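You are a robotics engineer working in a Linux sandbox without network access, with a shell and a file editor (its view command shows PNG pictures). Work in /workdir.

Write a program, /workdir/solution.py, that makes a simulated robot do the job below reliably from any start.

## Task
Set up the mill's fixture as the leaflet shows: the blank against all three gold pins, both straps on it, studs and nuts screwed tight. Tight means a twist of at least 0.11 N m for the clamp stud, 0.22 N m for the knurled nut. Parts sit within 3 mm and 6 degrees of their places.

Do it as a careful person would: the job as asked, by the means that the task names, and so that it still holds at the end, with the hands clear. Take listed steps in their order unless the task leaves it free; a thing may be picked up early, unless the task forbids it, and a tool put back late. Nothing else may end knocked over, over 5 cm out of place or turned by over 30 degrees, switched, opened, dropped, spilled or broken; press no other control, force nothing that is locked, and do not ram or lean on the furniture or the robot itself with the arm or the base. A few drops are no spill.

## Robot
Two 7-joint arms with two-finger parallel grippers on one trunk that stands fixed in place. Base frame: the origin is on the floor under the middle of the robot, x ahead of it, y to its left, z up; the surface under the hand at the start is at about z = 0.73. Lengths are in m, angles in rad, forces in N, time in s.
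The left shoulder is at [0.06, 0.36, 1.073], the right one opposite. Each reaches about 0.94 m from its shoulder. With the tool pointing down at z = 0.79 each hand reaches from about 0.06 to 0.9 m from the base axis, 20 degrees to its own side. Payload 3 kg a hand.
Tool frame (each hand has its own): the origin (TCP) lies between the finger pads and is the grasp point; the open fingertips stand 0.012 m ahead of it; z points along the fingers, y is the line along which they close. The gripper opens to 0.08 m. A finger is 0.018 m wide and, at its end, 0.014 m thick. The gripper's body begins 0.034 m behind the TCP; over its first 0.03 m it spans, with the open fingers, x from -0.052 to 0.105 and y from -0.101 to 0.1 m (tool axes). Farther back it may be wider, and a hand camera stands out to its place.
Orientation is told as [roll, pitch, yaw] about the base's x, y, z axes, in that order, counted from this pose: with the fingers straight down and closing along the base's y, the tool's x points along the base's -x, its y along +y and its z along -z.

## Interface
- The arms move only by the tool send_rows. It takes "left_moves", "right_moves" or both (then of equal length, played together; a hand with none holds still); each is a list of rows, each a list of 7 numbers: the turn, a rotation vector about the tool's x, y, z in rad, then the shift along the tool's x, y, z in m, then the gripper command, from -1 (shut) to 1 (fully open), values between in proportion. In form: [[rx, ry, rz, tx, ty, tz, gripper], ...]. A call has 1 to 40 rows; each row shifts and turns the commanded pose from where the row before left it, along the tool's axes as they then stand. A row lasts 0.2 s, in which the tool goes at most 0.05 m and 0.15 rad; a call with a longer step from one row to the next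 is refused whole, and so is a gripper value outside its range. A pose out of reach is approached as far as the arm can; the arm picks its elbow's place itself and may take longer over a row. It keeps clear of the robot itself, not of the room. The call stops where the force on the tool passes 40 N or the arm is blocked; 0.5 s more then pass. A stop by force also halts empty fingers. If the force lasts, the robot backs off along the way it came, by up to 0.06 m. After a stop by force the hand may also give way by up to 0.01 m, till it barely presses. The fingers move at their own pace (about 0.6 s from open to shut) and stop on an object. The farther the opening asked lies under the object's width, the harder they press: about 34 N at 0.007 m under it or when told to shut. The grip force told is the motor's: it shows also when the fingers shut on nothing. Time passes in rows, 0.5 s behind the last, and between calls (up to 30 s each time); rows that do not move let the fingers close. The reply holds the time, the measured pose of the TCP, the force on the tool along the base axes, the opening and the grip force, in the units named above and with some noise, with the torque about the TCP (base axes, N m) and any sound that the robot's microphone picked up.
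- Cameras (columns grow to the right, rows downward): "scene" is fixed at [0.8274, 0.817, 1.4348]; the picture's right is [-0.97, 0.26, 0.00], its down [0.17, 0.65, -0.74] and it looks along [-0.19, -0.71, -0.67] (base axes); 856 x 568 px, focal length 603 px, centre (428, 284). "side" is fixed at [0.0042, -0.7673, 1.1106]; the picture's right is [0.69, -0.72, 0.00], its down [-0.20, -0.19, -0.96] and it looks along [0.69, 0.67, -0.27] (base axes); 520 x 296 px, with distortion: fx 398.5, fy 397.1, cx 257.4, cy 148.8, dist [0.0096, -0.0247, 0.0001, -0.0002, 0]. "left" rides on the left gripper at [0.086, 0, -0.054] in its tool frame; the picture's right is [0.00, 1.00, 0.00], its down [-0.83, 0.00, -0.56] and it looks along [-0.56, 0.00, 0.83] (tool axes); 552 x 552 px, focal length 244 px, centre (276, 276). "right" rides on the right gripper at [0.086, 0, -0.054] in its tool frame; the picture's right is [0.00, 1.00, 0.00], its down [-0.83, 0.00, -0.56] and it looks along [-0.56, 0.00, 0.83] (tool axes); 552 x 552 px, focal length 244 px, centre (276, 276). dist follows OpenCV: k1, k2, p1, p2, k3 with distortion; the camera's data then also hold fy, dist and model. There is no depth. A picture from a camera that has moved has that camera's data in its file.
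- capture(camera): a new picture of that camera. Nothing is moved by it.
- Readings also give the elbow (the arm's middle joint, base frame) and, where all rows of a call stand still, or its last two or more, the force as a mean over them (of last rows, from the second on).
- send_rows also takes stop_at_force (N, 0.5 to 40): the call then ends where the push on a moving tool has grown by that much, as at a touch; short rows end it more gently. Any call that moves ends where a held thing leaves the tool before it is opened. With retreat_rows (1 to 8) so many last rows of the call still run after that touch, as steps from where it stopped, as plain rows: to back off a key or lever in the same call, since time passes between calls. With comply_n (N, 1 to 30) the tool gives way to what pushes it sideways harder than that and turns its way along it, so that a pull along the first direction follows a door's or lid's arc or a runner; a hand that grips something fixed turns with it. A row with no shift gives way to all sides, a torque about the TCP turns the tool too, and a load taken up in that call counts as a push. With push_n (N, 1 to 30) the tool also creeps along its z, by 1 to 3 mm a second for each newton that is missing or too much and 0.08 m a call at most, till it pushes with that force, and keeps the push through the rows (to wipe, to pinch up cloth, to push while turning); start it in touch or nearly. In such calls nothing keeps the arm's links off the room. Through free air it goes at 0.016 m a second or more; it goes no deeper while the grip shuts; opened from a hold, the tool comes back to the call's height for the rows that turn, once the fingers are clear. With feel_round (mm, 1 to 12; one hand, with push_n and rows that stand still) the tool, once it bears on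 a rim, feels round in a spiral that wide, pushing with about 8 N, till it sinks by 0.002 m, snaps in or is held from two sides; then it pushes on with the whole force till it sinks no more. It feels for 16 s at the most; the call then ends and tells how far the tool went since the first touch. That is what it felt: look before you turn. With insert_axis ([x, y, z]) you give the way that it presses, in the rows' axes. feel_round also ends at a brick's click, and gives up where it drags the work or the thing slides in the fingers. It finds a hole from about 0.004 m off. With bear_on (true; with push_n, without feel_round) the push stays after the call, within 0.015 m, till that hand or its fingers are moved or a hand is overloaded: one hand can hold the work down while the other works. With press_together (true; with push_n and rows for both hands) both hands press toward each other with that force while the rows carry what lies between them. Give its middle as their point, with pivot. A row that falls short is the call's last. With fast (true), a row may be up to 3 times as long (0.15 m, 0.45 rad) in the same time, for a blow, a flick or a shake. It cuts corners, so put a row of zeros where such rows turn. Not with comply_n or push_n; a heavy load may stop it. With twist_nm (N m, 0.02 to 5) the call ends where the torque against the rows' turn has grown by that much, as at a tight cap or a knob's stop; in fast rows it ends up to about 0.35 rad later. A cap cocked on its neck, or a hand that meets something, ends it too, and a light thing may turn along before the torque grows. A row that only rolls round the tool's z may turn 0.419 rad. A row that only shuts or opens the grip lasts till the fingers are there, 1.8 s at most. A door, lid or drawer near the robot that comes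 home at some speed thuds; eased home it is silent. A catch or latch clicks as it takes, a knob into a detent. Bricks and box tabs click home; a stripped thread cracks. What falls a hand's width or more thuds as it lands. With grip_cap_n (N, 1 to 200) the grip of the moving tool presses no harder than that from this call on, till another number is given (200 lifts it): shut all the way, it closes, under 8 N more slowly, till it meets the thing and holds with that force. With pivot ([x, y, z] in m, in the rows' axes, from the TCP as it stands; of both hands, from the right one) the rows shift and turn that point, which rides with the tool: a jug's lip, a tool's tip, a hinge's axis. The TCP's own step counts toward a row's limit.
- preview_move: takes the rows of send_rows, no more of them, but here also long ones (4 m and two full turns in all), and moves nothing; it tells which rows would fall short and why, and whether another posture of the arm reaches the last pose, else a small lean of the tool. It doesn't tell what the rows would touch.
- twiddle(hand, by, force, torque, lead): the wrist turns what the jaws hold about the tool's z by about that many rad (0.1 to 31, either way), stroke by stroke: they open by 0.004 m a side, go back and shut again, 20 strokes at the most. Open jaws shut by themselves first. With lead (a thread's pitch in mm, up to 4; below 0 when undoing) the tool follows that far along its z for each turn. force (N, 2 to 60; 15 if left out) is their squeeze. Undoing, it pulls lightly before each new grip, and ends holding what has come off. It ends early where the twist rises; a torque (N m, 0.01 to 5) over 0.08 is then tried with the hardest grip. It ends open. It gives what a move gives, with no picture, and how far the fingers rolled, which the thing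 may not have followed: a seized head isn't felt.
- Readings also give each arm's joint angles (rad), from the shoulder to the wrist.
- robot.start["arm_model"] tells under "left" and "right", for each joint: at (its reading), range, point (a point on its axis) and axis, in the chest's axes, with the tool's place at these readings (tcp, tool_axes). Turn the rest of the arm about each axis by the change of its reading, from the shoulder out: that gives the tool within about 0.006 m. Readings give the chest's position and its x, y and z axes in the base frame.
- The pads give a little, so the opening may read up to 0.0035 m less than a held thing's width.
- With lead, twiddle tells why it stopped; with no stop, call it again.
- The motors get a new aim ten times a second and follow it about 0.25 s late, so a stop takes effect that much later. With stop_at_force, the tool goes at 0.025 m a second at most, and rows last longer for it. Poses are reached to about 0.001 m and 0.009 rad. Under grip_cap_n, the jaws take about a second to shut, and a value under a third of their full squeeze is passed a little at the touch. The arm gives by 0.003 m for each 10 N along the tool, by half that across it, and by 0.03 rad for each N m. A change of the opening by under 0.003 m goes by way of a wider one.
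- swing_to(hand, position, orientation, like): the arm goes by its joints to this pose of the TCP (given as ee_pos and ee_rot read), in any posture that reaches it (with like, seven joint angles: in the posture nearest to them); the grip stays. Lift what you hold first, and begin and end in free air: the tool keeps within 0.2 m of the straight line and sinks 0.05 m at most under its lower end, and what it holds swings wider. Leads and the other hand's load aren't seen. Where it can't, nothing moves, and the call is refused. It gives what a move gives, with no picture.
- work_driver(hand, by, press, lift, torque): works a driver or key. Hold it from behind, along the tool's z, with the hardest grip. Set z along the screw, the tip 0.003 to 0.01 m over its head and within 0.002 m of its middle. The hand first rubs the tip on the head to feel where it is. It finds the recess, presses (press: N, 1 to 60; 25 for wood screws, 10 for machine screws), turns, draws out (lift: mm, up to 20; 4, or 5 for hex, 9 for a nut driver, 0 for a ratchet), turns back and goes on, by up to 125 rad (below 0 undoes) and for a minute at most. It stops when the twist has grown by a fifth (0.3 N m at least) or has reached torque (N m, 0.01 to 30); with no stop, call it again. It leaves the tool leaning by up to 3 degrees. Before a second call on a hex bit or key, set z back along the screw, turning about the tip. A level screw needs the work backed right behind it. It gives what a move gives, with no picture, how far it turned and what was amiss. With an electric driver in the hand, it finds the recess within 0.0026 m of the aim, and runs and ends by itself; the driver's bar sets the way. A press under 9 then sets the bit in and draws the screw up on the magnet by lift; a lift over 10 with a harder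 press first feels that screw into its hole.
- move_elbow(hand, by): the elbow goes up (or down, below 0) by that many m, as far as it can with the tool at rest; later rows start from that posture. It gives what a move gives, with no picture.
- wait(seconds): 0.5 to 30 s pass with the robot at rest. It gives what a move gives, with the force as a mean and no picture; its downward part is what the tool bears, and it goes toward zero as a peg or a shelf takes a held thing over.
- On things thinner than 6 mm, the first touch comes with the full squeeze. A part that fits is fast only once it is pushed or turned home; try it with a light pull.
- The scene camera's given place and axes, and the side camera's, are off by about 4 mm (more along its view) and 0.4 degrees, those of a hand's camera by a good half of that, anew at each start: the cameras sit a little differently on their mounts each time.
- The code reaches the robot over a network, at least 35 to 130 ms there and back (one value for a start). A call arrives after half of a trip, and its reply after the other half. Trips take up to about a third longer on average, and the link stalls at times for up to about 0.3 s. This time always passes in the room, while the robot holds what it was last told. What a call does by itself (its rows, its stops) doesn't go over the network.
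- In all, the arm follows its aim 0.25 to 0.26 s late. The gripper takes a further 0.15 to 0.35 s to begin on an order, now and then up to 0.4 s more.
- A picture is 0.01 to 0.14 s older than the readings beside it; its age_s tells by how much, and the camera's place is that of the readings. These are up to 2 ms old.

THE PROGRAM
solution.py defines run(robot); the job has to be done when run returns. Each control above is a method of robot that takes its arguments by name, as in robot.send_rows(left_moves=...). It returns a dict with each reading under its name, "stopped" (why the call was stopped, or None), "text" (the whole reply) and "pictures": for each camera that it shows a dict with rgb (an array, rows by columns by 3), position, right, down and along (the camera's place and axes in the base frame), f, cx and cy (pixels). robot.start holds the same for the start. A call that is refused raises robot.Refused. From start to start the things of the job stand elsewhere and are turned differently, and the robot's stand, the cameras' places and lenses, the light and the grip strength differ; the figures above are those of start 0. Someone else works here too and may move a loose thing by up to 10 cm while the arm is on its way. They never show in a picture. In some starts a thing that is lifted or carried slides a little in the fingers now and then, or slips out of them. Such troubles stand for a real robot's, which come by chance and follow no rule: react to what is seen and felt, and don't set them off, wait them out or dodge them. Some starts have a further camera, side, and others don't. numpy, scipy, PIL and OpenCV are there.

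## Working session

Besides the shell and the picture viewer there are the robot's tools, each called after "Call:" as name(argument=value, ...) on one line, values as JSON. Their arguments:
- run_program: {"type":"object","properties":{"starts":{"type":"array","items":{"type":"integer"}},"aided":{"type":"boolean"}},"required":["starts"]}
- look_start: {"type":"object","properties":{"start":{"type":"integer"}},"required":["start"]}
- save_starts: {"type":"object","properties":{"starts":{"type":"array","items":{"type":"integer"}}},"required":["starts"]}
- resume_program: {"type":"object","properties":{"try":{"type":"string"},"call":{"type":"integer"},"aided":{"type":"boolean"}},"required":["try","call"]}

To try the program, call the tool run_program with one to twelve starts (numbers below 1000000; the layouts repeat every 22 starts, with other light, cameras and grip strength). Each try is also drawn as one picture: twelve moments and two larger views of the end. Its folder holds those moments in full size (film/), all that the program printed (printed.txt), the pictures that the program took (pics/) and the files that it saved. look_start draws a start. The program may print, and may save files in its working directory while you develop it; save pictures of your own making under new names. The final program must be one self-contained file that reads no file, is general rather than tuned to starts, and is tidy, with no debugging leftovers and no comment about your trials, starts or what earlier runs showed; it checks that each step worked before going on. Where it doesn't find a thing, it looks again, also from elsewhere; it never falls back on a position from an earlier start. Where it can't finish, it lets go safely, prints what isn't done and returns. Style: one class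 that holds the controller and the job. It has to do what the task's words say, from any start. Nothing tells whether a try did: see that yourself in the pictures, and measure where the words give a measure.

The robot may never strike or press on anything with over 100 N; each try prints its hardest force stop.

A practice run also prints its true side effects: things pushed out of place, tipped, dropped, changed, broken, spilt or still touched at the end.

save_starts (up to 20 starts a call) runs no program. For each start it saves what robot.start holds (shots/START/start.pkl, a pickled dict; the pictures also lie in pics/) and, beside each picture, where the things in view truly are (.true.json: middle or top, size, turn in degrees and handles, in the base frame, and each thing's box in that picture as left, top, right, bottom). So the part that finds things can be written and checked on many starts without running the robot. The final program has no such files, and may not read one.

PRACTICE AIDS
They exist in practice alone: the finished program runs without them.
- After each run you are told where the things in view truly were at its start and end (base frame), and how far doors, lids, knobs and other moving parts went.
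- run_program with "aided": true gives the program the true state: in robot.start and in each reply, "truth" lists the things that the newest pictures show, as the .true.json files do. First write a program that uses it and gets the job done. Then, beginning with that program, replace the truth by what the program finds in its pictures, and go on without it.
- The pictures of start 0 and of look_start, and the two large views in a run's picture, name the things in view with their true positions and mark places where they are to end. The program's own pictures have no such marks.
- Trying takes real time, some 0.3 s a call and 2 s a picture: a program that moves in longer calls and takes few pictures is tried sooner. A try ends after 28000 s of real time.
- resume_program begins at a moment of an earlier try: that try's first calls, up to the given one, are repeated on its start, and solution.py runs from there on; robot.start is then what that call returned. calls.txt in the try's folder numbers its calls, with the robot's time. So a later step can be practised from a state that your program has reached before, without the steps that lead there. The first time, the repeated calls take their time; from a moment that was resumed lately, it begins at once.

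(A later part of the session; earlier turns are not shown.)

Call:
run_program(starts=[227,308,26,27,30,32,33,35,37,38,40,42])

```text
start 227: the program ran to its end; ended at 1950 s after 923 calls; force stops 0; side effects: none; picture: runs/033_start227/film.png
truly, at the start (base frame, m): rest button middle [0.651, 0.295, 0.739], turned 1.0 degrees; locating pin middle [0.616, 0.548, 0.752], turned -153.0 degrees; rest button middle [0.778, 0.348, 0.743], turned 24.0 degrees; locating pin middle [0.63, 0.454, 0.76], turned -90.0 degrees; rest button middle [0.501, 0.542, 0.743], turned -169.0 degrees; locating pin middle [0.63, 0.406, 0.76], turned -90.0 degrees; datum ball middle [0.471, 0.237, 0.755], turned -137.0 degrees; setting block middle [0.795, -0.2, 0.741], turned -134.0 degrees; flat blank middle [0.543, -0.047, 0.744], turned 169.0 degrees; heel post middle [0.53, 0.439, 0.757], turned -179.0 degrees; toe strap middle [0.631, -0.301, 0.737], turned -162.0 degrees; thick washer middle [0.73, -0.093, 0.752], turned -90.0 degrees; heel post middle [0.559, 0.215, 0.757], turned -17.0 degrees; toe strap middle [0.509, -0.342, 0.737], turned -48.0 degrees; thick washer middle [0.73, -0.139, 0.752], turned -90.0 degrees; clamp stud middle [0.682, 0.502, 0.782], turned -90.0 degrees
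truly, at the end (base frame, m): rest button middle [0.651, 0.178, 0.791], turned 10.0 degrees; locating pin middle [0.699, 0.16, 0.8], turned -137.0 degrees; rest button middle [0.665, 0.082, 0.791], turned -31.0 degrees; locating pin middle [0.699, 0.1, 0.8], turned -150.0 degrees; rest button middle [0.679, 0.178, 0.791], turned 167.0 degrees; locating pin middle [0.681, 0.199, 0.8], turned -99.0 degrees; datum ball middle [0.613, 0.205, 0.803], turned 167.0 degrees; setting block middle [0.613, 0.058, 0.796], turned 90.0 degrees; flat blank middle [0.666, 0.132, 0.818], turned 91.0 degrees; heel post middle [0.665, 0.003, 0.805], turned 98.0 degrees; toe strap middle [0.665, 0.222, 0.839], turned 91.0 degrees; thick washer middle [0.665, 0.037, 0.848], turned 175.0 degrees; heel post middle [0.665, 0.257, 0.805], turned 55.0 degrees; toe strap middle [0.666, 0.036, 0.839], turned -90.0 degrees; thick washer middle [0.665, 0.223, 0.848], turned -143.0 degrees; clamp stud middle [0.665, 0.037, 0.822], turned -4.0 degrees
A stud was set down for a new grip.
A button was set down for a new grip.
A pin was set down for a new grip.
A pin was set down for a new grip.
A pin was set down for a new grip.
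A ball was set down for a new grip.
A washer was set down for a new grip.
A washer was set down for a new grip.
A washer has shifted in the fingers.
A washer has shifted in the fingers.
A washer was set down for a new grip.
A washer has shifted in the fingers.
A washer was set down for a new grip.
A strap is not in its place; setting it right.
The fixture is set up.

start 308: the program ran to its end; ended at 1784 s after 806 calls; force stops 0; side effects: none; picture: runs/033_start308/film.png
truly, at the start (base frame, m): rest button middle [0.514, 0.111, 0.743], turned 119.0 degrees; locating pin middle [0.56, 0.38, 0.738], turned -91.0 degrees; rest button middle [0.641, 0.494, 0.743], turned 75.0 degrees; locating pin middle [0.68, 0.354, 0.76], turned -90.0 degrees; rest button middle [0.78, 0.306, 0.743], turned -44.0 degrees; locating pin middle [0.623, 0.168, 0.752], turned -102.0 degrees; datum ball middle [0.825, 0.376, 0.755], turned -145.0 degrees; setting block middle [0.866, -0.13, 0.746], turned -122.0 degrees; flat blank middle [0.587, -0.132, 0.744], turned -172.0 degrees; heel post middle [0.789, 0.474, 0.757], turned -24.0 degrees; toe strap middle [0.568, -0.321, 0.737], turned -178.0 degrees; thick washer middle [0.78, -0.193, 0.752], turned -90.0 degrees; heel post middle [0.605, -0.05, 0.757], turned 176.0 degrees; toe strap middle [0.614, -0.469, 0.737], turned -129.0 degrees; thick washer middle [0.784, -0.262, 0.744], turned -90.0 degrees; clamp stud middle [0.732, 0.402, 0.782], turned -90.0 degrees
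truly, at the end (base frame, m): rest button middle [0.701, 0.078, 0.791], turned 146.0 degrees; locating pin middle [0.749, 0.06, 0.8], turned -52.0 degrees; rest button middle [0.715, -0.018, 0.791], turned 47.0 degrees; locating pin middle [0.731, 0.1, 0.8], turned -101.0 degrees; rest button middle [0.729, 0.078, 0.791], turned -109.0 degrees; locating pin middle [0.749, 0.0, 0.8], turned 112.0 degrees; datum ball middle [0.663, 0.105, 0.803], turned -133.0 degrees; setting block middle [0.663, -0.042, 0.796], turned -90.0 degrees; flat blank middle [0.716, 0.032, 0.818], turned 90.0 degrees; heel post middle [0.715, 0.157, 0.805], turned -65.0 degrees; toe strap middle [0.716, -0.065, 0.839], turned -90.0 degrees; heel post middle [0.715, -0.097, 0.805], turned -132.0 degrees; toe strap middle [0.716, 0.122, 0.839], turned 90.0 degrees; thick washer middle [0.715, -0.063, 0.848], turned -86.0 degrees; clamp stud middle [0.715, -0.063, 0.822], turned 37.0 degrees; knurled nut middle [0.715, -0.063, 0.861], turned 75.0 degrees
A stud was set down for a new grip.
A button could not be taken; looking again.
A strap was set down for a new grip.
A washer was set down for a new grip.
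A washer was set down for a new grip.
The fixture is set up.

start 26: the program ran to its end; ended at 1907 s after 875 calls; force stops 0; side effects: none; picture: runs/033_start26/film.png
truly, at the start (base frame, m): rest button middle [0.532, 0.15, 0.743], turned -163.0 degrees; locating pin middle [0.572, 0.405, 0.752], turned 32.0 degrees; rest button middle [0.709, 0.165, 0.743], turned -144.0 degrees; locating pin middle [0.63, 0.304, 0.76], turned -90.0 degrees; rest button middle [0.511, 0.057, 0.743], turned 20.0 degrees; locating pin middle [0.63, 0.256, 0.76], turned -90.0 degrees; datum ball middle [0.756, 0.359, 0.739], turned -90.0 degrees; setting block middle [0.747, -0.558, 0.746], turned 76.0 degrees; flat blank middle [0.58, -0.204, 0.744], turned 1.0 degrees; heel post middle [0.555, 0.025, 0.757], turned 168.0 degrees; toe strap middle [0.592, -0.316, 0.737], turned -11.0 degrees; thick washer middle [0.73, -0.243, 0.752], turned -90.0 degrees; heel post middle [0.632, 0.162, 0.757], turned -55.0 degrees; toe strap middle [0.566, -0.412, 0.737], turned -4.0 degrees; thick washer middle [0.731, -0.288, 0.752], turned -92.0 degrees; clamp stud middle [0.682, 0.352, 0.782], turned -90.0 degrees
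truly, at the end (base frame, m): rest button middle [0.679, 0.028, 0.791], turned 46.0 degrees; locating pin middle [0.699, -0.05, 0.8], turned -6.0 degrees; rest button middle [0.651, 0.028, 0.791], turned -18.0 degrees; locating pin middle [0.699, 0.01, 0.8], turned -66.0 degrees; rest button middle [0.665, -0.068, 0.791], turned -69.0 degrees; locating pin middle [0.681, 0.049, 0.8], turned 169.0 degrees; datum ball middle [0.613, 0.055, 0.803], turned -83.0 degrees; setting block middle [0.613, -0.092, 0.796], turned -90.0 degrees; flat blank middle [0.666, -0.019, 0.818], turned 90.0 degrees; heel post middle [0.665, -0.147, 0.805], turned -134.0 degrees; toe strap middle [0.665, -0.115, 0.839], turned -90.0 degrees; thick washer middle [0.665, -0.113, 0.848], turned -76.0 degrees; heel post middle [0.665, 0.107, 0.805], turned -51.0 degrees; toe strap middle [0.666, 0.072, 0.839], turned 90.0 degrees; thick washer middle [0.665, 0.073, 0.848], turned -57.0 degrees; clamp stud middle [0.665, -0.113, 0.822], turned 12.0 degrees
A button was lost from the fingers.
A button was set down for a new grip.
A pin was set down for a new grip.
A pin was set down for a new grip.
A post was set down for a new grip.
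A block was set down for a new grip.
A strap was set down for a new grip.
A washer was set down for a new grip.
A washer was set down for a new grip.
The fixture is set up.

start 27: the program ran to its end; ended at 1584 s after 731 calls; force stops 0; side effects: none; picture: runs/033_start27/film.png
truly, at the start (base frame, m): rest button middle [0.715, 0.282, 0.743], turned 55.0 degrees; locating pin middle [0.58, 0.402, 0.76], turned -90.0 degrees; rest button middle [0.442, 0.181, 0.743], turned 116.0 degrees; locating pin middle [0.58, 0.354, 0.76], turned -90.0 degrees; rest button middle [0.426, -0.01, 0.743], turned 71.0 degrees; locating pin middle [0.516, 0.16, 0.752], turned 87.0 degrees; datum ball middle [0.732, 0.086, 0.755], turned 1.0 degrees; setting block middle [0.733, -0.183, 0.747], turned -174.0 degrees; flat blank middle [0.519, -0.179, 0.744], turned -138.0 degrees; heel post middle [0.497, 0.203, 0.757], turned 153.0 degrees; toe strap middle [0.465, -0.295, 0.737], turned -157.0 degrees; thick washer middle [0.68, -0.193, 0.752], turned -90.0 degrees; heel post middle [0.425, 0.091, 0.757], turned 69.0 degrees; toe strap middle [0.499, -0.469, 0.737], turned 101.0 degrees; thick washer middle [0.679, -0.261, 0.744], turned -92.0 degrees; clamp stud middle [0.632, 0.402, 0.782], turned -90.0 degrees
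truly, at the end (base frame, m): locating pin middle [0.649, 0.06, 0.8], turned -80.0 degrees; rest button middle [0.601, 0.078, 0.791], turned 109.0 degrees; locating pin middle [0.649, 0.0, 0.8], turned -159.0 degrees; rest button middle [0.629, 0.078, 0.791], turned 116.0 degrees; locating pin middle [0.631, 0.099, 0.8], turned 11.0 degrees; datum ball middle [0.563, 0.105, 0.803], turned 148.0 degrees; setting block middle [0.563, -0.042, 0.796], turned -90.0 degrees; flat blank middle [0.616, 0.031, 0.818], turned -90.0 degrees; heel post middle [0.615, -0.096, 0.805], turned 122.0 degrees; toe strap middle [0.615, 0.125, 0.839], turned 90.0 degrees; thick washer middle [0.615, 0.124, 0.848], turned -74.0 degrees; heel post middle [0.615, 0.157, 0.805], turned 48.0 degrees; toe strap middle [0.615, -0.062, 0.839], turned -90.0 degrees; thick washer middle [0.615, -0.062, 0.848], turned -71.0 degrees; clamp stud middle [0.615, -0.063, 0.822], turned 8.0 degrees; knurled nut middle [0.615, -0.063, 0.861], turned -63.0 degrees
A button was set down for a new grip.
A blank was set down for a new grip.
A strap was set down for a new grip.
A washer was set down for a new grip.
A washer was set down for a new grip.
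The fixture is set up.

start 30: the program ran to its end; ended at 1897 s after 864 calls; force stops 0; side effects: none; picture: runs/033_start30/film.png
truly, at the start (base frame, m): rest button middle [0.582, 0.427, 0.743], turned 135.0 degrees; locating pin middle [0.58, 0.482, 0.752], turned 164.0 degrees; rest button middle [0.572, 0.221, 0.743], turned 74.0 degrees; locating pin middle [0.68, 0.404, 0.76], turned -90.0 degrees; rest button middle [0.575, 0.038, 0.743], turned -126.0 degrees; locating pin middle [0.68, 0.356, 0.76], turned -90.0 degrees; datum ball middle [0.837, 0.419, 0.755], turned -42.0 degrees; setting block middle [0.849, -0.289, 0.741], turned 30.0 degrees; flat blank middle [0.61, -0.078, 0.744], turned 67.0 degrees; heel post middle [0.584, 0.152, 0.757], turned 78.0 degrees; toe strap middle [0.568, -0.225, 0.737], turned 154.0 degrees; thick washer middle [0.78, -0.143, 0.752], turned -90.0 degrees; heel post middle [0.514, 0.135, 0.757], turned -53.0 degrees; toe strap middle [0.633, -0.33, 0.737], turned 1.0 degrees; thick washer middle [0.78, -0.189, 0.752], turned -90.0 degrees; clamp stud middle [0.732, 0.452, 0.782], turned -90.0 degrees
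truly, at the end (base frame, m): rest button middle [0.729, 0.128, 0.791], turned 73.0 degrees; locating pin middle [0.749, 0.05, 0.8], turned 57.0 degrees; rest button middle [0.701, 0.128, 0.791], turned -116.0 degrees; locating pin middle [0.749, 0.11, 0.8], turned -77.0 degrees; rest button middle [0.715, 0.032, 0.791], turned -63.0 degrees; locating pin middle [0.731, 0.149, 0.8], turned -100.0 degrees; datum ball middle [0.663, 0.155, 0.803], turned -86.0 degrees; setting block middle [0.663, 0.008, 0.796], turned 90.0 degrees; flat blank middle [0.716, 0.081, 0.818], turned 90.0 degrees; heel post middle [0.715, -0.047, 0.805], turned 41.0 degrees; toe strap middle [0.716, 0.172, 0.839], turned 90.0 degrees; thick washer middle [0.715, 0.173, 0.848], turned 17.0 degrees; heel post middle [0.715, 0.207, 0.805], turned 81.0 degrees; toe strap middle [0.714, -0.013, 0.839], turned -90.0 degrees; thick washer middle [0.715, -0.013, 0.848], turned -76.0 degrees; clamp stud middle [0.715, 0.173, 0.822], turned 22.0 degrees
A stud was set down for a new grip.
A button was set down for a new grip.
A post was set down for a new grip.
A block could not be taken; looking again.
A block was lost from the fingers.
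A ball was lost from the fingers.
A strap was set down for a new grip.
A strap was set down for a new grip.
A washer was set down for a new grip.
A washer was set down for a new grip.
A nut was set down for a new grip.
The fixture is set up.

start 32: the program ran to its end; ended at 1566 s after 728 calls; force stops 0; side effects: none; picture: runs/033_start32/film.png
truly, at the start (base frame, m): rest button middle [0.578, 0.406, 0.751], turned 25.0 degrees; locating pin middle [0.536, 0.544, 0.752], turned 4.0 degrees; rest button middle [0.486, 0.245, 0.743], turned -163.0 degrees; locating pin middle [0.63, 0.454, 0.76], turned -90.0 degrees; rest button middle [0.761, 0.483, 0.743], turned -135.0 degrees; locating pin middle [0.63, 0.406, 0.76], turned -90.0 degrees; datum ball middle [0.796, 0.093, 0.755], turned 61.0 degrees; setting block middle [0.635, -0.278, 0.746], turned 177.0 degrees; flat blank middle [0.639, -0.065, 0.744], turned 76.0 degrees; heel post middle [0.866, 0.547, 0.757], turned -27.0 degrees; toe strap middle [0.515, -0.175, 0.737], turned -13.0 degrees; thick washer middle [0.73, -0.094, 0.752], turned -93.0 degrees; heel post middle [0.779, 0.149, 0.757], turned 31.0 degrees; toe strap middle [0.659, -0.354, 0.737], turned 33.0 degrees; thick washer middle [0.73, -0.139, 0.752], turned -90.0 degrees; clamp stud middle [0.682, 0.502, 0.782], turned -90.0 degrees
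truly, at the end (base frame, m): rest button middle [0.679, 0.178, 0.791], turned 18.0 degrees; locating pin middle [0.699, 0.1, 0.8], turned -77.0 degrees; rest button middle [0.651, 0.178, 0.791], turned -64.0 degrees; locating pin middle [0.681, 0.199, 0.8], turned -97.0 degrees; rest button middle [0.665, 0.082, 0.791], turned -52.0 degrees; locating pin middle [0.699, 0.16, 0.8], turned -75.0 degrees; datum ball middle [0.613, 0.205, 0.803], turned -148.0 degrees; setting block middle [0.613, 0.058, 0.796], turned 90.0 degrees; flat blank middle [0.666, 0.131, 0.818], turned 89.0 degrees; heel post middle [0.665, 0.003, 0.805], turned 25.0 degrees; toe strap middle [0.664, 0.225, 0.839], turned 90.0 degrees; thick washer middle [0.665, 0.037, 0.848], turned 43.0 degrees; heel post middle [0.665, 0.257, 0.805], turned 123.0 degrees; toe strap middle [0.665, 0.037, 0.839], turned -90.0 degrees; thick washer middle [0.665, 0.223, 0.848], turned -135.0 degrees; clamp stud middle [0.665, 0.223, 0.822], turned 32.0 degrees
A stud was set down for a new grip.
A button could not be taken; looking again.
A block was set down for a new grip.
A strap was set down for a new grip.
A washer was set down for a new grip.
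A washer was set down for a new grip.
The fixture is set up.

start 33: the program ran to its end; ended at 1866 s after 837 calls; force stops 0; side effects: none; picture: runs/033_start33/film.png
truly, at the start (base frame, m): rest button middle [0.713, 0.417, 0.743], turned -84.0 degrees; locating pin middle [0.599, 0.41, 0.752], turned -143.0 degrees; rest button middle [0.532, 0.394, 0.743], turned -26.0 degrees; locating pin middle [0.58, 0.304, 0.76], turned -90.0 degrees; rest button middle [0.672, 0.262, 0.743], turned -125.0 degrees; locating pin middle [0.58, 0.256, 0.76], turned -90.0 degrees; datum ball middle [0.507, 0.048, 0.755], turned -162.0 degrees; setting block middle [0.773, -0.182, 0.746], turned 166.0 degrees; flat blank middle [0.566, -0.232, 0.744], turned -176.0 degrees; heel post middle [0.529, 0.107, 0.757], turned -125.0 degrees; toe strap middle [0.46, -0.339, 0.737], turned -10.0 degrees; thick washer middle [0.679, -0.243, 0.752], turned -91.0 degrees; heel post middle [0.481, 0.247, 0.757], turned 159.0 degrees; toe strap middle [0.459, -0.445, 0.737], turned 65.0 degrees; thick washer middle [0.68, -0.321, 0.744], turned -93.0 degrees; clamp stud middle [0.632, 0.352, 0.782], turned -90.0 degrees
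truly, at the end (base frame, m): rest button middle [0.629, 0.028, 0.791], turned -94.0 degrees; locating pin middle [0.631, 0.049, 0.8], turned -175.0 degrees; rest button middle [0.615, -0.068, 0.791], turned -162.0 degrees; locating pin middle [0.649, -0.05, 0.8], turned -146.0 degrees; rest button middle [0.601, 0.028, 0.791], turned 156.0 degrees; locating pin middle [0.649, 0.01, 0.8], turned -46.0 degrees; datum ball middle [0.563, 0.055, 0.803], turned -13.0 degrees; setting block middle [0.563, -0.092, 0.796], turned -90.0 degrees; flat blank middle [0.616, -0.019, 0.818], turned -90.0 degrees; heel post middle [0.615, -0.147, 0.805], turned -50.0 degrees; toe strap middle [0.615, 0.071, 0.839], turned 90.0 degrees; thick washer middle [0.615, -0.113, 0.848], turned 161.0 degrees; heel post middle [0.615, 0.107, 0.805], turned -106.0 degrees; toe strap middle [0.615, -0.112, 0.839], turned -90.0 degrees; thick washer middle [0.615, 0.073, 0.848], turned -155.0 degrees; clamp stud middle [0.615, -0.113, 0.822], turned 3.0 degrees
A stud has shifted in the fingers.
A stud was set down for a new grip.
A button was set down for a new grip.
A post has shifted in the fingers.
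A post was set down for a new grip.
A block could not be taken; looking again.
A blank was set down for a new grip.
A strap was set down for a new grip.
A washer was set down for a new grip.
A washer was set down for a new grip.
A nut was lost from the fingers.
The fixture is set up.

start 35: the program ran to its end; ended at 2013 s after 941 calls; force stops 0; side effects: none; picture: runs/033_start35/film.png
truly, at the start (base frame, m): rest button middle [0.8, 0.288, 0.743], turned 6.0 degrees; locating pin middle [0.68, 0.402, 0.76], turned -90.0 degrees; rest button middle [0.659, 0.456, 0.743], turned 101.0 degrees; locating pin middle [0.68, 0.354, 0.76], turned -90.0 degrees; rest button middle [0.571, 0.218, 0.743], turned -54.0 degrees; locating pin middle [0.676, 0.216, 0.752], turned 109.0 degrees; datum ball middle [0.811, 0.137, 0.755], turned 105.0 degrees; setting block middle [0.853, -0.205, 0.741], turned -128.0 degrees; flat blank middle [0.573, -0.158, 0.744], turned 16.0 degrees; heel post middle [0.576, 0.122, 0.757], turned 35.0 degrees; toe strap middle [0.6, -0.296, 0.737], turned 20.0 degrees; thick washer middle [0.78, -0.193, 0.752], turned -90.0 degrees; heel post middle [0.617, 0.464, 0.757], turned -112.0 degrees; toe strap middle [0.599, -0.433, 0.737], turned 160.0 degrees; thick washer middle [0.78, -0.239, 0.752], turned -90.0 degrees; clamp stud middle [0.732, 0.402, 0.782], turned -90.0 degrees
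truly, at the end (base frame, m): rest button middle [0.701, 0.078, 0.791], turned -107.0 degrees; locating pin middle [0.731, 0.1, 0.8], turned -101.0 degrees; rest button middle [0.729, 0.078, 0.791], turned 102.0 degrees; locating pin middle [0.749, 0.06, 0.8], turned -177.0 degrees; rest button middle [0.715, -0.018, 0.791], turned -149.0 degrees; locating pin middle [0.749, 0.0, 0.8], turned 67.0 degrees; datum ball middle [0.663, 0.106, 0.803], turned -124.0 degrees; setting block middle [0.663, -0.042, 0.796], turned -90.0 degrees; flat blank middle [0.716, 0.032, 0.818], turned 90.0 degrees; heel post middle [0.715, -0.097, 0.805], turned 20.0 degrees; toe strap middle [0.715, -0.062, 0.839], turned -90.0 degrees; thick washer middle [0.715, 0.123, 0.848], turned -76.0 degrees; heel post middle [0.715, 0.157, 0.805], turned -157.0 degrees; toe strap middle [0.716, 0.124, 0.839], turned 90.0 degrees; thick washer middle [0.715, -0.063, 0.848], turned -86.0 degrees; clamp stud middle [0.715, -0.063, 0.822], turned 17.0 degrees
A button was set down for a new grip.
A button was lost from the fingers.
A pin was set down for a new grip.
A pin was set down for a new grip.
A post was set down for a new grip.
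A ball has shifted in the fingers.
A ball was set down for a new grip.
A strap was lost from the fingers.
A washer was set down for a new grip.
A washer could not be taken; looking again.
A washer has shifted in the fingers.
A washer has shifted in the fingers.
A washer was set down for a new grip.
A washer was set down for a new grip.
A nut was lost from the fingers.
The fixture is set up.

start 37: the program ran to its end; ended at 1797 s after 836 calls; force stops 0; side effects: none; picture: runs/033_start37/film.png
truly, at the start (base frame, m): rest button middle [0.559, 0.163, 0.743], turned -19.0 degrees; locating pin middle [0.68, 0.542, 0.752], turned 44.0 degrees; rest button middle [0.684, 0.246, 0.743], turned 49.0 degrees; locating pin middle [0.63, 0.404, 0.76], turned -90.0 degrees; rest button middle [0.783, 0.436, 0.743], turned 15.0 degrees; locating pin middle [0.63, 0.356, 0.76], turned -90.0 degrees; datum ball middle [0.492, 0.217, 0.755], turned 71.0 degrees; setting block middle [0.792, -0.158, 0.746], turned -42.0 degrees; flat blank middle [0.583, -0.131, 0.744], turned 48.0 degrees; heel post middle [0.525, 0.405, 0.757], turned -126.0 degrees; toe strap middle [0.632, -0.298, 0.737], turned -12.0 degrees; thick washer middle [0.73, -0.143, 0.752], turned -90.0 degrees; heel post middle [0.581, 0.239, 0.74], turned -179.0 degrees; toe strap middle [0.507, -0.302, 0.737], turned 26.0 degrees; thick washer middle [0.732, -0.213, 0.744], turned -87.0 degrees; clamp stud middle [0.682, 0.452, 0.782], turned -90.0 degrees
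truly, at the end (base frame, m): rest button middle [0.665, 0.032, 0.791], turned 66.0 degrees; locating pin middle [0.699, 0.11, 0.8], turned 56.0 degrees; locating pin middle [0.681, 0.149, 0.8], turned -101.0 degrees; rest button middle [0.651, 0.128, 0.791], turned -67.0 degrees; locating pin middle [0.699, 0.05, 0.8], turned 161.0 degrees; datum ball middle [0.613, 0.155, 0.803], turned 11.0 degrees; setting block middle [0.613, 0.008, 0.796], turned -90.0 degrees; flat blank middle [0.667, 0.081, 0.818], turned 90.0 degrees; heel post middle [0.665, -0.047, 0.805], turned 141.0 degrees; toe strap middle [0.665, 0.173, 0.839], turned 90.0 degrees; thick washer middle [0.665, -0.013, 0.848], turned 61.0 degrees; heel post middle [0.665, 0.207, 0.805], turned -106.0 degrees; toe strap middle [0.665, -0.013, 0.839], turned -90.0 degrees; thick washer middle [0.665, 0.173, 0.848], turned -91.0 degrees; clamp stud middle [0.665, -0.013, 0.822], turned 33.0 degrees; knurled nut middle [0.665, 0.173, 0.861], turned -2.0 degrees
A button was lost from the fingers.
A pin was set down for a new grip.
A pin was set down for a new grip.
A block was lost from the fingers.
A strap was set down for a new grip.
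A washer was set down for a new grip.
A washer was set down for a new grip.
A nut was set down for a new grip.
The fixture is set up.

start 38: the program ran to its end; ended at 2207 s after 1003 calls; force stops 0; side effects: none; picture: runs/033_start38/film.png
truly, at the start (base frame, m): rest button middle [0.563, 0.397, 0.743], turned 66.0 degrees; locating pin middle [0.616, 0.401, 0.752], turned 158.0 degrees; rest button middle [0.434, 0.14, 0.743], turned 81.0 degrees; locating pin middle [0.58, 0.304, 0.76], turned -90.0 degrees; rest button middle [0.432, 0.031, 0.743], turned -149.0 degrees; locating pin middle [0.58, 0.256, 0.76], turned -90.0 degrees; datum ball middle [0.51, 0.1, 0.755], turned -104.0 degrees; setting block middle [0.807, -0.495, 0.746], turned 62.0 degrees; flat blank middle [0.488, -0.227, 0.744], turned -32.0 degrees; heel post middle [0.694, 0.197, 0.757], turned -91.0 degrees; toe strap middle [0.525, -0.34, 0.737], turned 2.0 degrees; thick washer middle [0.68, -0.243, 0.752], turned -90.0 degrees; heel post middle [0.707, 0.362, 0.74], turned 91.0 degrees; toe strap middle [0.488, -0.501, 0.737], turned 134.0 degrees; thick washer middle [0.68, -0.289, 0.752], turned -90.0 degrees; clamp stud middle [0.632, 0.352, 0.782], turned -90.0 degrees
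truly, at the end (base frame, m): locating pin middle [0.631, 0.049, 0.8], turned 101.0 degrees; rest button middle [0.601, 0.028, 0.791], turned 172.0 degrees; locating pin middle [0.649, 0.01, 0.8], turned -118.0 degrees; rest button middle [0.615, -0.068, 0.791], turned 147.0 degrees; locating pin middle [0.649, -0.05, 0.8], turned -56.0 degrees; datum ball middle [0.563, 0.055, 0.803], turned -156.0 degrees; setting block middle [0.563, -0.092, 0.796], turned 90.0 degrees; flat blank middle [0.616, -0.018, 0.818], turned -90.0 degrees; heel post middle [0.615, -0.147, 0.805], turned -112.0 degrees; toe strap middle [0.614, 0.072, 0.839], turned 90.0 degrees; thick washer middle [0.615, -0.113, 0.848], turned 178.0 degrees; heel post middle [0.615, 0.107, 0.805], turned -167.0 degrees; toe strap middle [0.615, -0.115, 0.839], turned -90.0 degrees; thick washer middle [0.615, 0.073, 0.848], turned 166.0 degrees; clamp stud middle [0.615, 0.073, 0.822], turned 42.0 degrees; knurled nut middle [0.615, 0.073, 0.861], turned -85.0 degrees
A stud was set down for a new grip.
A button could not be taken; looking again.
A pin could not be taken; looking again.
A pin has shifted in the fingers.
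A pin was set down for a new grip.
A pin was set down for a new grip.
A pin has shifted in the fingers.
A pin was set down for a new grip.
A post was set down for a new grip.
A block was set down for a new grip.
A block was lost from the fingers.
A block was lost from the fingers.
A ball was lost from the fingers.
A blank was set down for a new grip.
A strap was set down for a new grip.
A washer was set down for a new grip.
A washer was lost from the fingers.
A washer was set down for a new grip.
A nut was set down for a new grip.
The fixture is set up.

start 40: the program ran to its end; ended at 1493 s after 695 calls; force stops 0; side effects: none; picture: runs/033_start40/film.png
truly, at the start (base frame, m): rest button middle [0.687, 0.279, 0.743], turned 69.0 degrees; locating pin middle [0.58, 0.452, 0.76], turned -90.0 degrees; rest button middle [0.441, 0.309, 0.743], turned 163.0 degrees; locating pin middle [0.58, 0.404, 0.76], turned -90.0 degrees; rest button middle [0.466, 0.383, 0.743], turned 134.0 degrees; locating pin middle [0.509, 0.26, 0.752], turned 9.0 degrees; datum ball middle [0.784, 0.32, 0.755], turned 69.0 degrees; setting block middle [0.616, -0.199, 0.746], turned 48.0 degrees; flat blank middle [0.48, -0.045, 0.744], turned -34.0 degrees; heel post middle [0.431, 0.514, 0.757], turned -46.0 degrees; toe strap middle [0.489, -0.165, 0.737], turned -21.0 degrees; thick washer middle [0.68, -0.143, 0.752], turned -90.0 degrees; heel post middle [0.762, 0.117, 0.757], turned 41.0 degrees; toe strap middle [0.572, -0.37, 0.737], turned -87.0 degrees; thick washer middle [0.68, -0.189, 0.752], turned -90.0 degrees; clamp stud middle [0.632, 0.452, 0.782], turned -90.0 degrees
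truly, at the end (base frame, m): rest button middle [0.615, 0.032, 0.791], turned 95.0 degrees; locating pin middle [0.649, 0.11, 0.8], turned -81.0 degrees; rest button middle [0.601, 0.128, 0.791], turned 86.0 degrees; locating pin middle [0.649, 0.05, 0.8], turned -152.0 degrees; rest button middle [0.629, 0.128, 0.791], turned 96.0 degrees; locating pin middle [0.631, 0.149, 0.8], turned -13.0 degrees; datum ball middle [0.563, 0.155, 0.803], turned 122.0 degrees; setting block middle [0.563, 0.008, 0.796], turned 90.0 degrees; flat blank middle [0.616, 0.081, 0.818], turned -90.0 degrees; heel post middle [0.615, 0.207, 0.805], turned 11.0 degrees; toe strap middle [0.614, -0.013, 0.839], turned -90.0 degrees; thick washer middle [0.615, -0.012, 0.848], turned -85.0 degrees; heel post middle [0.615, -0.047, 0.805], turned -14.0 degrees; toe strap middle [0.615, 0.174, 0.839], turned 90.0 degrees; clamp stud middle [0.615, 0.173, 0.822], turned 10.0 degrees; knurled nut middle [0.615, -0.013, 0.861], turned 78.0 degrees
A stud was set down for a new grip.
A pin could not be taken; looking again.
A post was set down for a new grip.
A strap was set down for a new grip.
A washer was set down for a new grip.
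A washer was set down for a new grip.
The fixture is set up.

start 42: the program ran to its end; ended at 1524 s after 711 calls; force stops 0; side effects: none; picture: runs/033_start42/film.png
truly, at the start (base frame, m): rest button middle [0.943, 0.386, 0.743], turned 108.0 degrees; locating pin middle [0.776, 0.603, 0.752], turned 54.0 degrees; rest button middle [0.828, 0.534, 0.743], turned -105.0 degrees; locating pin middle [0.68, 0.454, 0.76], turned -90.0 degrees; rest button middle [0.664, 0.294, 0.743], turned -91.0 degrees; locating pin middle [0.68, 0.406, 0.76], turned -90.0 degrees; datum ball middle [0.55, 0.391, 0.755], turned 19.0 degrees; setting block middle [0.718, -0.185, 0.746], turned 129.0 degrees; flat blank middle [0.68, -0.087, 0.744], turned -151.0 degrees; heel post middle [0.582, 0.273, 0.757], turned 132.0 degrees; toe strap middle [0.62, -0.209, 0.737], turned -177.0 degrees; thick washer middle [0.78, -0.093, 0.752], turned -90.0 degrees; heel post middle [0.845, 0.353, 0.757], turned 146.0 degrees; toe strap middle [0.609, -0.326, 0.737], turned 62.0 degrees; thick washer middle [0.777, -0.163, 0.744], turned -88.0 degrees; clamp stud middle [0.732, 0.502, 0.782], turned -90.0 degrees
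truly, at the end (base frame, m): rest button middle [0.701, 0.178, 0.791], turned -58.0 degrees; locating pin middle [0.731, 0.199, 0.8], turned 16.0 degrees; rest button middle [0.729, 0.178, 0.791], turned -161.0 degrees; locating pin middle [0.749, 0.16, 0.8], turned -68.0 degrees; rest button middle [0.715, 0.082, 0.791], turned -129.0 degrees; locating pin middle [0.749, 0.1, 0.8], turned -158.0 degrees; datum ball middle [0.663, 0.205, 0.803], turned 30.0 degrees; setting block middle [0.663, 0.058, 0.796], turned -91.0 degrees; flat blank middle [0.715, 0.131, 0.818], turned -90.0 degrees; heel post middle [0.715, 0.257, 0.805], turned -112.0 degrees; toe strap middle [0.715, 0.225, 0.839], turned 89.0 degrees; thick washer middle [0.715, 0.223, 0.848], turned -57.0 degrees; heel post middle [0.715, 0.003, 0.805], turned 177.0 degrees; toe strap middle [0.714, 0.037, 0.839], turned -90.0 degrees; thick washer middle [0.715, 0.038, 0.848], turned -88.0 degrees; clamp stud middle [0.715, 0.037, 0.822], turned 26.0 degrees
A stud was set down for a new grip.
A pin was set down for a new grip.
A ball was set down for a new grip.
A washer was set down for a new grip.
A washer was set down for a new grip.
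A nut was set down for a new grip.
The fixture is set up.
```

```bash
cd /workdir; rm -f dev/stress.txt; cd runs; for s in 227 35; do echo == $s; grep -n "washer" 033_start$s/log.txt | grep -v "search\|hover" | sed -n '3,60p' | cut -d: -f2- | cut -c1-5,22-190; done
```

```text
== 227
 608 3 MOVE washer right final risk 0.27 grasp 0.07 26 [0.  0.  9.5] tilts [0.01 0.  ] from [ 730.76 -139.14  750.22] to [665.15  36.89 846.21] shift [0. 0. 0.]
 616 3 held washer edges 0.58 0.62 shift [-0.18 -0.03 -0.37] turn 0.11 w 25.20 
 616 3 FORCED SHIFT washer
 616 3 SET DOWN washer [ 612.5  -100.    730.21] 2.23 0.01 0
 618 3 held washer edges 0.52 0.61 shift [-0.28 -0.03 -0.46] turn 0.17 w 25.20 
 630 3 inspect washer [ 612.5  -100.    732.71] 0.05 -> 1.02 [613.36 -99.94 732.71] tilt 0 strays []
 630 4 MOVE washer left final risk 1.75 grasp 0.35 26 [ 0.  0. 13.] tilts [0. 0.] from [613.36 -99.94 730.21] to [665.26 222.89 846.21] shift [0. 0. 0.]
 641 4 held washer edges 0.58 0.61 shift [ 0.2  -0.03  0.26] turn 0.04 w 24.60 
 647 4 placed washer 1 edges [ 0.71  0.39 -0.06] off [-0.09 -0.07  0.75] -0.00
 647 4 MOVE washer right final risk 0.27 grasp 0.07 26 [0.  0.  9.5] tilts [0. 0.] from [730.3  -92.89 750.21] to [665.15  36.89 846.21] shift [0. 0. 0.]
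 656 4 held washer edges 0.54 0.60 shift [-0.39 -0.01 -0.41] turn 0.00 w 25.10 
 656 4 FORCED SHIFT washer
 656 4 SET DOWN washer [ 612.5  -100.    730.21] 1.32 0.01 0
 658 4 held washer edges 0.46 0.66 shift [-0.3  -0.02 -0.58] turn 0.24 w 25.10 
 669 5 inspect washer [ 612.5  -100.    732.71] 0.05 -> 1.02 [ 612.97 -101.47  732.71] tilt 0 strays []
 669 5 MOVE washer left final risk 1.75 grasp 0.35 26 [ 0.  0. 13.] tilts [0. 0.] from [ 612.97 -101.47  730.21] to [665.15  36.89 846.21] shift [0. 0. 0.]
 680 5 held washer edges 0.63 0.72 shift [ 0.17 -0.02  0.32] turn 0.16 w 24.80 
 687 5 held washer edges -0.05 0.29 shift [1.88 0.   0.72] turn 16.80 w 24.30 SLID
 687 5 SET DOWN washer [ 550.   -150.    730.21] 0.89 0.01 0
 690 5 held washer edges 0.27 0.65 shift [ 5.9  -0.   -7.97] turn 14.75 w 24.30 SLID
 703 6 inspect washer [ 550.   -150.    732.71] 0.05 -> 1.00 [ 544.31 -157.77  732.71] tilt 0 strays []
 703 6 MOVE washer left final risk 1.75 grasp 0.35 26 [ 0.  0. 13.] tilts [0. 0.] from [ 544.31 -157.77  730.21] to [665.15  36.89 846.21] shift [0. 0. 0.]
 714 6 held washer edges 0.42 0.73 shift [ 0.36 -0.03  0.54] turn 0.10 w 24.20 
 721 6 held washer edges 0.08 0.68 shift [-8.01  0.    3.99] turn 17.83 w 24.30 SLID
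 721 6 SET DOWN washer [ 542.5  -157.5   730.21] 0.87 0.01 0
 723 6 held washer edges 0.51 0.54 shift [0.22 0.   0.01] turn 0.24 w 24.30 
 735 7 inspect washer [ 542.5  -157.5   732.71] 0.05 -> 1.02 [ 549.61 -151.61  732.71] tilt 0 strays []
 735 7 MOVE washer left final risk 1.75 grasp 0.35 26 [ 0.  0. 13.] tilts [0. 0.] from [ 549.61 -151.61  730.21] to [665.15  36.89 846.21] shift [0. 0. 0.]
 747 7 held washer edges 0.53 0.67 shift [ 0.24 -0.04  0.35] turn 0.04 w 24.60 
 753 7 placed washer 1 edges [ 0.72  0.15 -0.08] off [ 0.14 -0.02  0.63] 0.00
== 35
 619 7 inspect washer [ 780.33 -238.73  752.88] 0.05 -> 0.73 [ 781.06 -238.69  752.88] tilt 0 strays []
 619 7 MOVE washer right final risk 0.27 grasp 0.07 26 [0.  0.  9.5] tilts [0. 0.] from [ 780.54 -192.56  750.38] to [715.52 -62.86 846.37] shift [0. 0. 0.]
 627 7 held washer edges 0.55 0.56 shift [ 0.11 -0.02  0.07] turn 0.00 w 24.60 
 627 7 FORCED SHIFT washer
 627 7 SET DOWN washer [555.   165.   730.37] 1.40 0.01 0
 630 8 held washer edges 0.67 0.71 shift [ 0.17 -0.04  0.2 ] turn 0.04 w 24.60 
 643 8 inspect washer [555.   165.   732.87] 0.05 -> 1.01 [555.02 164.73 732.87] tilt 0 strays []
 643 8 MOVE washer right final risk 1.75 grasp 0.35 26 [ 0.  0. 13.] tilts [0. 0.] from [555.02 164.73 730.37] to [715.52 -62.86 846.37] shift [0. 0. 0.]
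 659 9 inspect washer [556.06 164.9  732.87] 0.05 -> 0 None strays []
 665 9 inspect washer [556.06 164.9  732.87] 0.16 -> 1.02 [576.51 248.97 732.87] tilt 0 strays []
 671 0 inspect washer [576.51 248.97 732.87] 0.05 -> 1.00 [575.92 249.19 732.87] tilt 0 strays []
 671 0 MOVE washer left final risk 1.94 grasp 0.35 26 [ 0.  0. 13.] tilts [0. 0.] from [575.92 249.19 730.37] to [715.25 123.14 846.37] shift [0. 0. 0.]
 679 0 held washer edges 0.55 0.58 shift [-0.14 -0.03 -0.02] turn 0.16 w 24.50 
 686 0 held washer edges -0.03 0.34 shift [ 1.2  -0.    1.24] turn 17.02 w 24.40 SLID
 686 0 SET DOWN washer [ 560.   -195.    730.37] 1.08 0.01 0
 689 0 held washer edges 0.13 0.74 shift [ 2.9  -0.   -2.03] turn 14.78 w 23.80 SLID
 702 1 inspect washer [ 560.   -195.    732.87] 0.05 -> 1.01 [ 558.75 -199.94  732.87] tilt 0 strays []
 702 1 MOVE washer left final risk 1.75 grasp 0.35 26 [ 0.  0. 13.] tilts [0. 0.] from [ 558.75 -199.94  730.37] to [715.25 123.14 846.37] shift [0. 0. 0.]
 712 1 held washer edges 0.56 0.56 shift [ 0.1  -0.02  0.18] turn 0.13 w 24.40 
 720 1 placed washer 1 edges [ 0.73  0.11 -0.08] off [0.05 0.01 0.33] 0.00
 720 1 MOVE washer right final risk 0.27 grasp 0.07 26 [0.  0.  9.5] tilts [0. 0.] from [ 781.06 -238.69  750.38] to [715.52 -62.86 846.37] shift [0. 0. 0.]
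 729 2 held washer edges 0.52 0.60 shift [-0.23 -0.02 -0.3 ] turn 0.01 w 24.70 
 729 2 FORCED SHIFT washer
 729 2 SET DOWN washer [555.   165.   730.37] 2.34 0.01 0
 731 2 held washer edges 0.54 0.73 shift [ 0.4  -0.04  0.31] turn 0.25 w 24.70 
 743 2 inspect washer [555.   165.   732.87] 0.05 -> 1.01 [555.46 165.56 732.87] tilt 0 strays []
 743 2 MOVE washer right final risk 1.75 grasp 0.35 26 [ 0.  0. 13.] tilts [0. 0.] from [555.46 165.56 730.37] to [715.52 -62.86 846.37] shift [0. 0. 0.]
 754 3 held washer edges 0.47 0.53 shift [-0.07 -0.04 -0.37] turn 0.01 w 25.00 
 762 3 placed washer 1 edges [ 0.68  0.25 -0.06] off [ 0.24 -0.12  0.32] 0.00
```

```bash
cd /workdir/runs; for s in 26 30 33 35 37 38; do for n in $(grep -n " LOST" 033_start$s/log.txt | cut -d: -f1); do echo "== $s"; sed -n "$((n-3)),$((n))p" 033_start$s/log.txt | cut -c1-5,22-190 | grep -v "travel"; done; done
```

```text
== 26
 163 1 lifted 16.60 [0.0, 0.7, -1.0]
 164 1    .. send_rows {} | stopped in row 12 (left hand): the held thing left the tool; the commanded pose is now the measured one
 164 1 LOST button
== 30
 393 1 lifted 41.60 [0.1, -0.4, -1.2]
 394 1    .. send_rows {} | stopped in row 10 (right hand): the held thing left the tool; the commanded pose is now the measured one
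 394 1 LOST block
== 30
 461 3 lifted 18.10 [0.2, 1.2, 0.5]
 462 3    .. send_rows {} | stopped in row 3 (left hand): the held thing left the tool; the commanded pose is now the measured one
 462 3 LOST ball
== 33
 672 4 lifted 32.80 [0.1, -0.1, -0.7]
 673 4    .. send_rows {} | stopped in row 10 (right hand): the held thing left the tool; the commanded pose is now the measured one
 673 4 LOST nut
== 35
 226 2 lifted 16.60 [0.5, 0.2, -0.3]
 227 2    .. send_rows {} | stopped in row 10 (left hand): the held thing left the tool; the commanded pose is now the measured one
 227 2 LOST button
== 35
 559 0 lifted 30.00 [0.0, -0.9, -2.2]
 560 0    .. send_rows {} | stopped in row 13 (right hand): the held thing left the tool; the commanded pose is now the measured one
 560 0 LOST strap
== 35
 833 8 lifted 33.50 [1.3, -0.2, -0.4]
 834 8    .. send_rows {} | stopped in row 17 (right hand): the held thing left the tool; the commanded pose is now the measured one
 834 8 LOST nut
== 37
 195 3 lifted 16.70 [-1.3, 0.0, 0.3]
 196 3    .. send_rows {} | stopped in row 10 (left hand): the held thing left the tool; the commanded pose is now the measured one
 196 3 LOST button
== 37
 388 8 lifted 41.70 [0.8, 0.6, -1.9]
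 389 8    .. send_rows {} | stopped in row 11 (right hand): the held thing left the tool; the commanded pose is now the measured one
 389 8 LOST block
== 38
 469 7 lifted 31.70 [0.2, 0.0, -0.3]
 470 7    .. send_rows {} | stopped in row 1 (right hand): the held thing left the tool; the commanded pose is now the measured one
 470 7 LOST block
== 38
 505 5    .. send_rows {} | stopped in row 16 (left hand): the held thing left the tool; the commanded pose is now the measured one
 506 5 elbow left [-1.96 -0.45  2.49  2.43 -0.48  0.91 -1.01]
 506 5 LOST block
== 38
 555 9 SET DOWN ball [455.   117.5  730.44] 0.07 0 0
 556 9    .. send_rows {} | stopped in row 18 (right hand): the held thing left the tool; the commanded pose is now the measured one
 556 9 LOST ball
== 38
 786 7 lifted 24.50 [-0.4, -1.0, 0.2]
 787 7    .. send_rows {} | stopped in row 7 (right hand): the held thing left the tool; the commanded pose is now the measured one
 787 7 LOST washer
```

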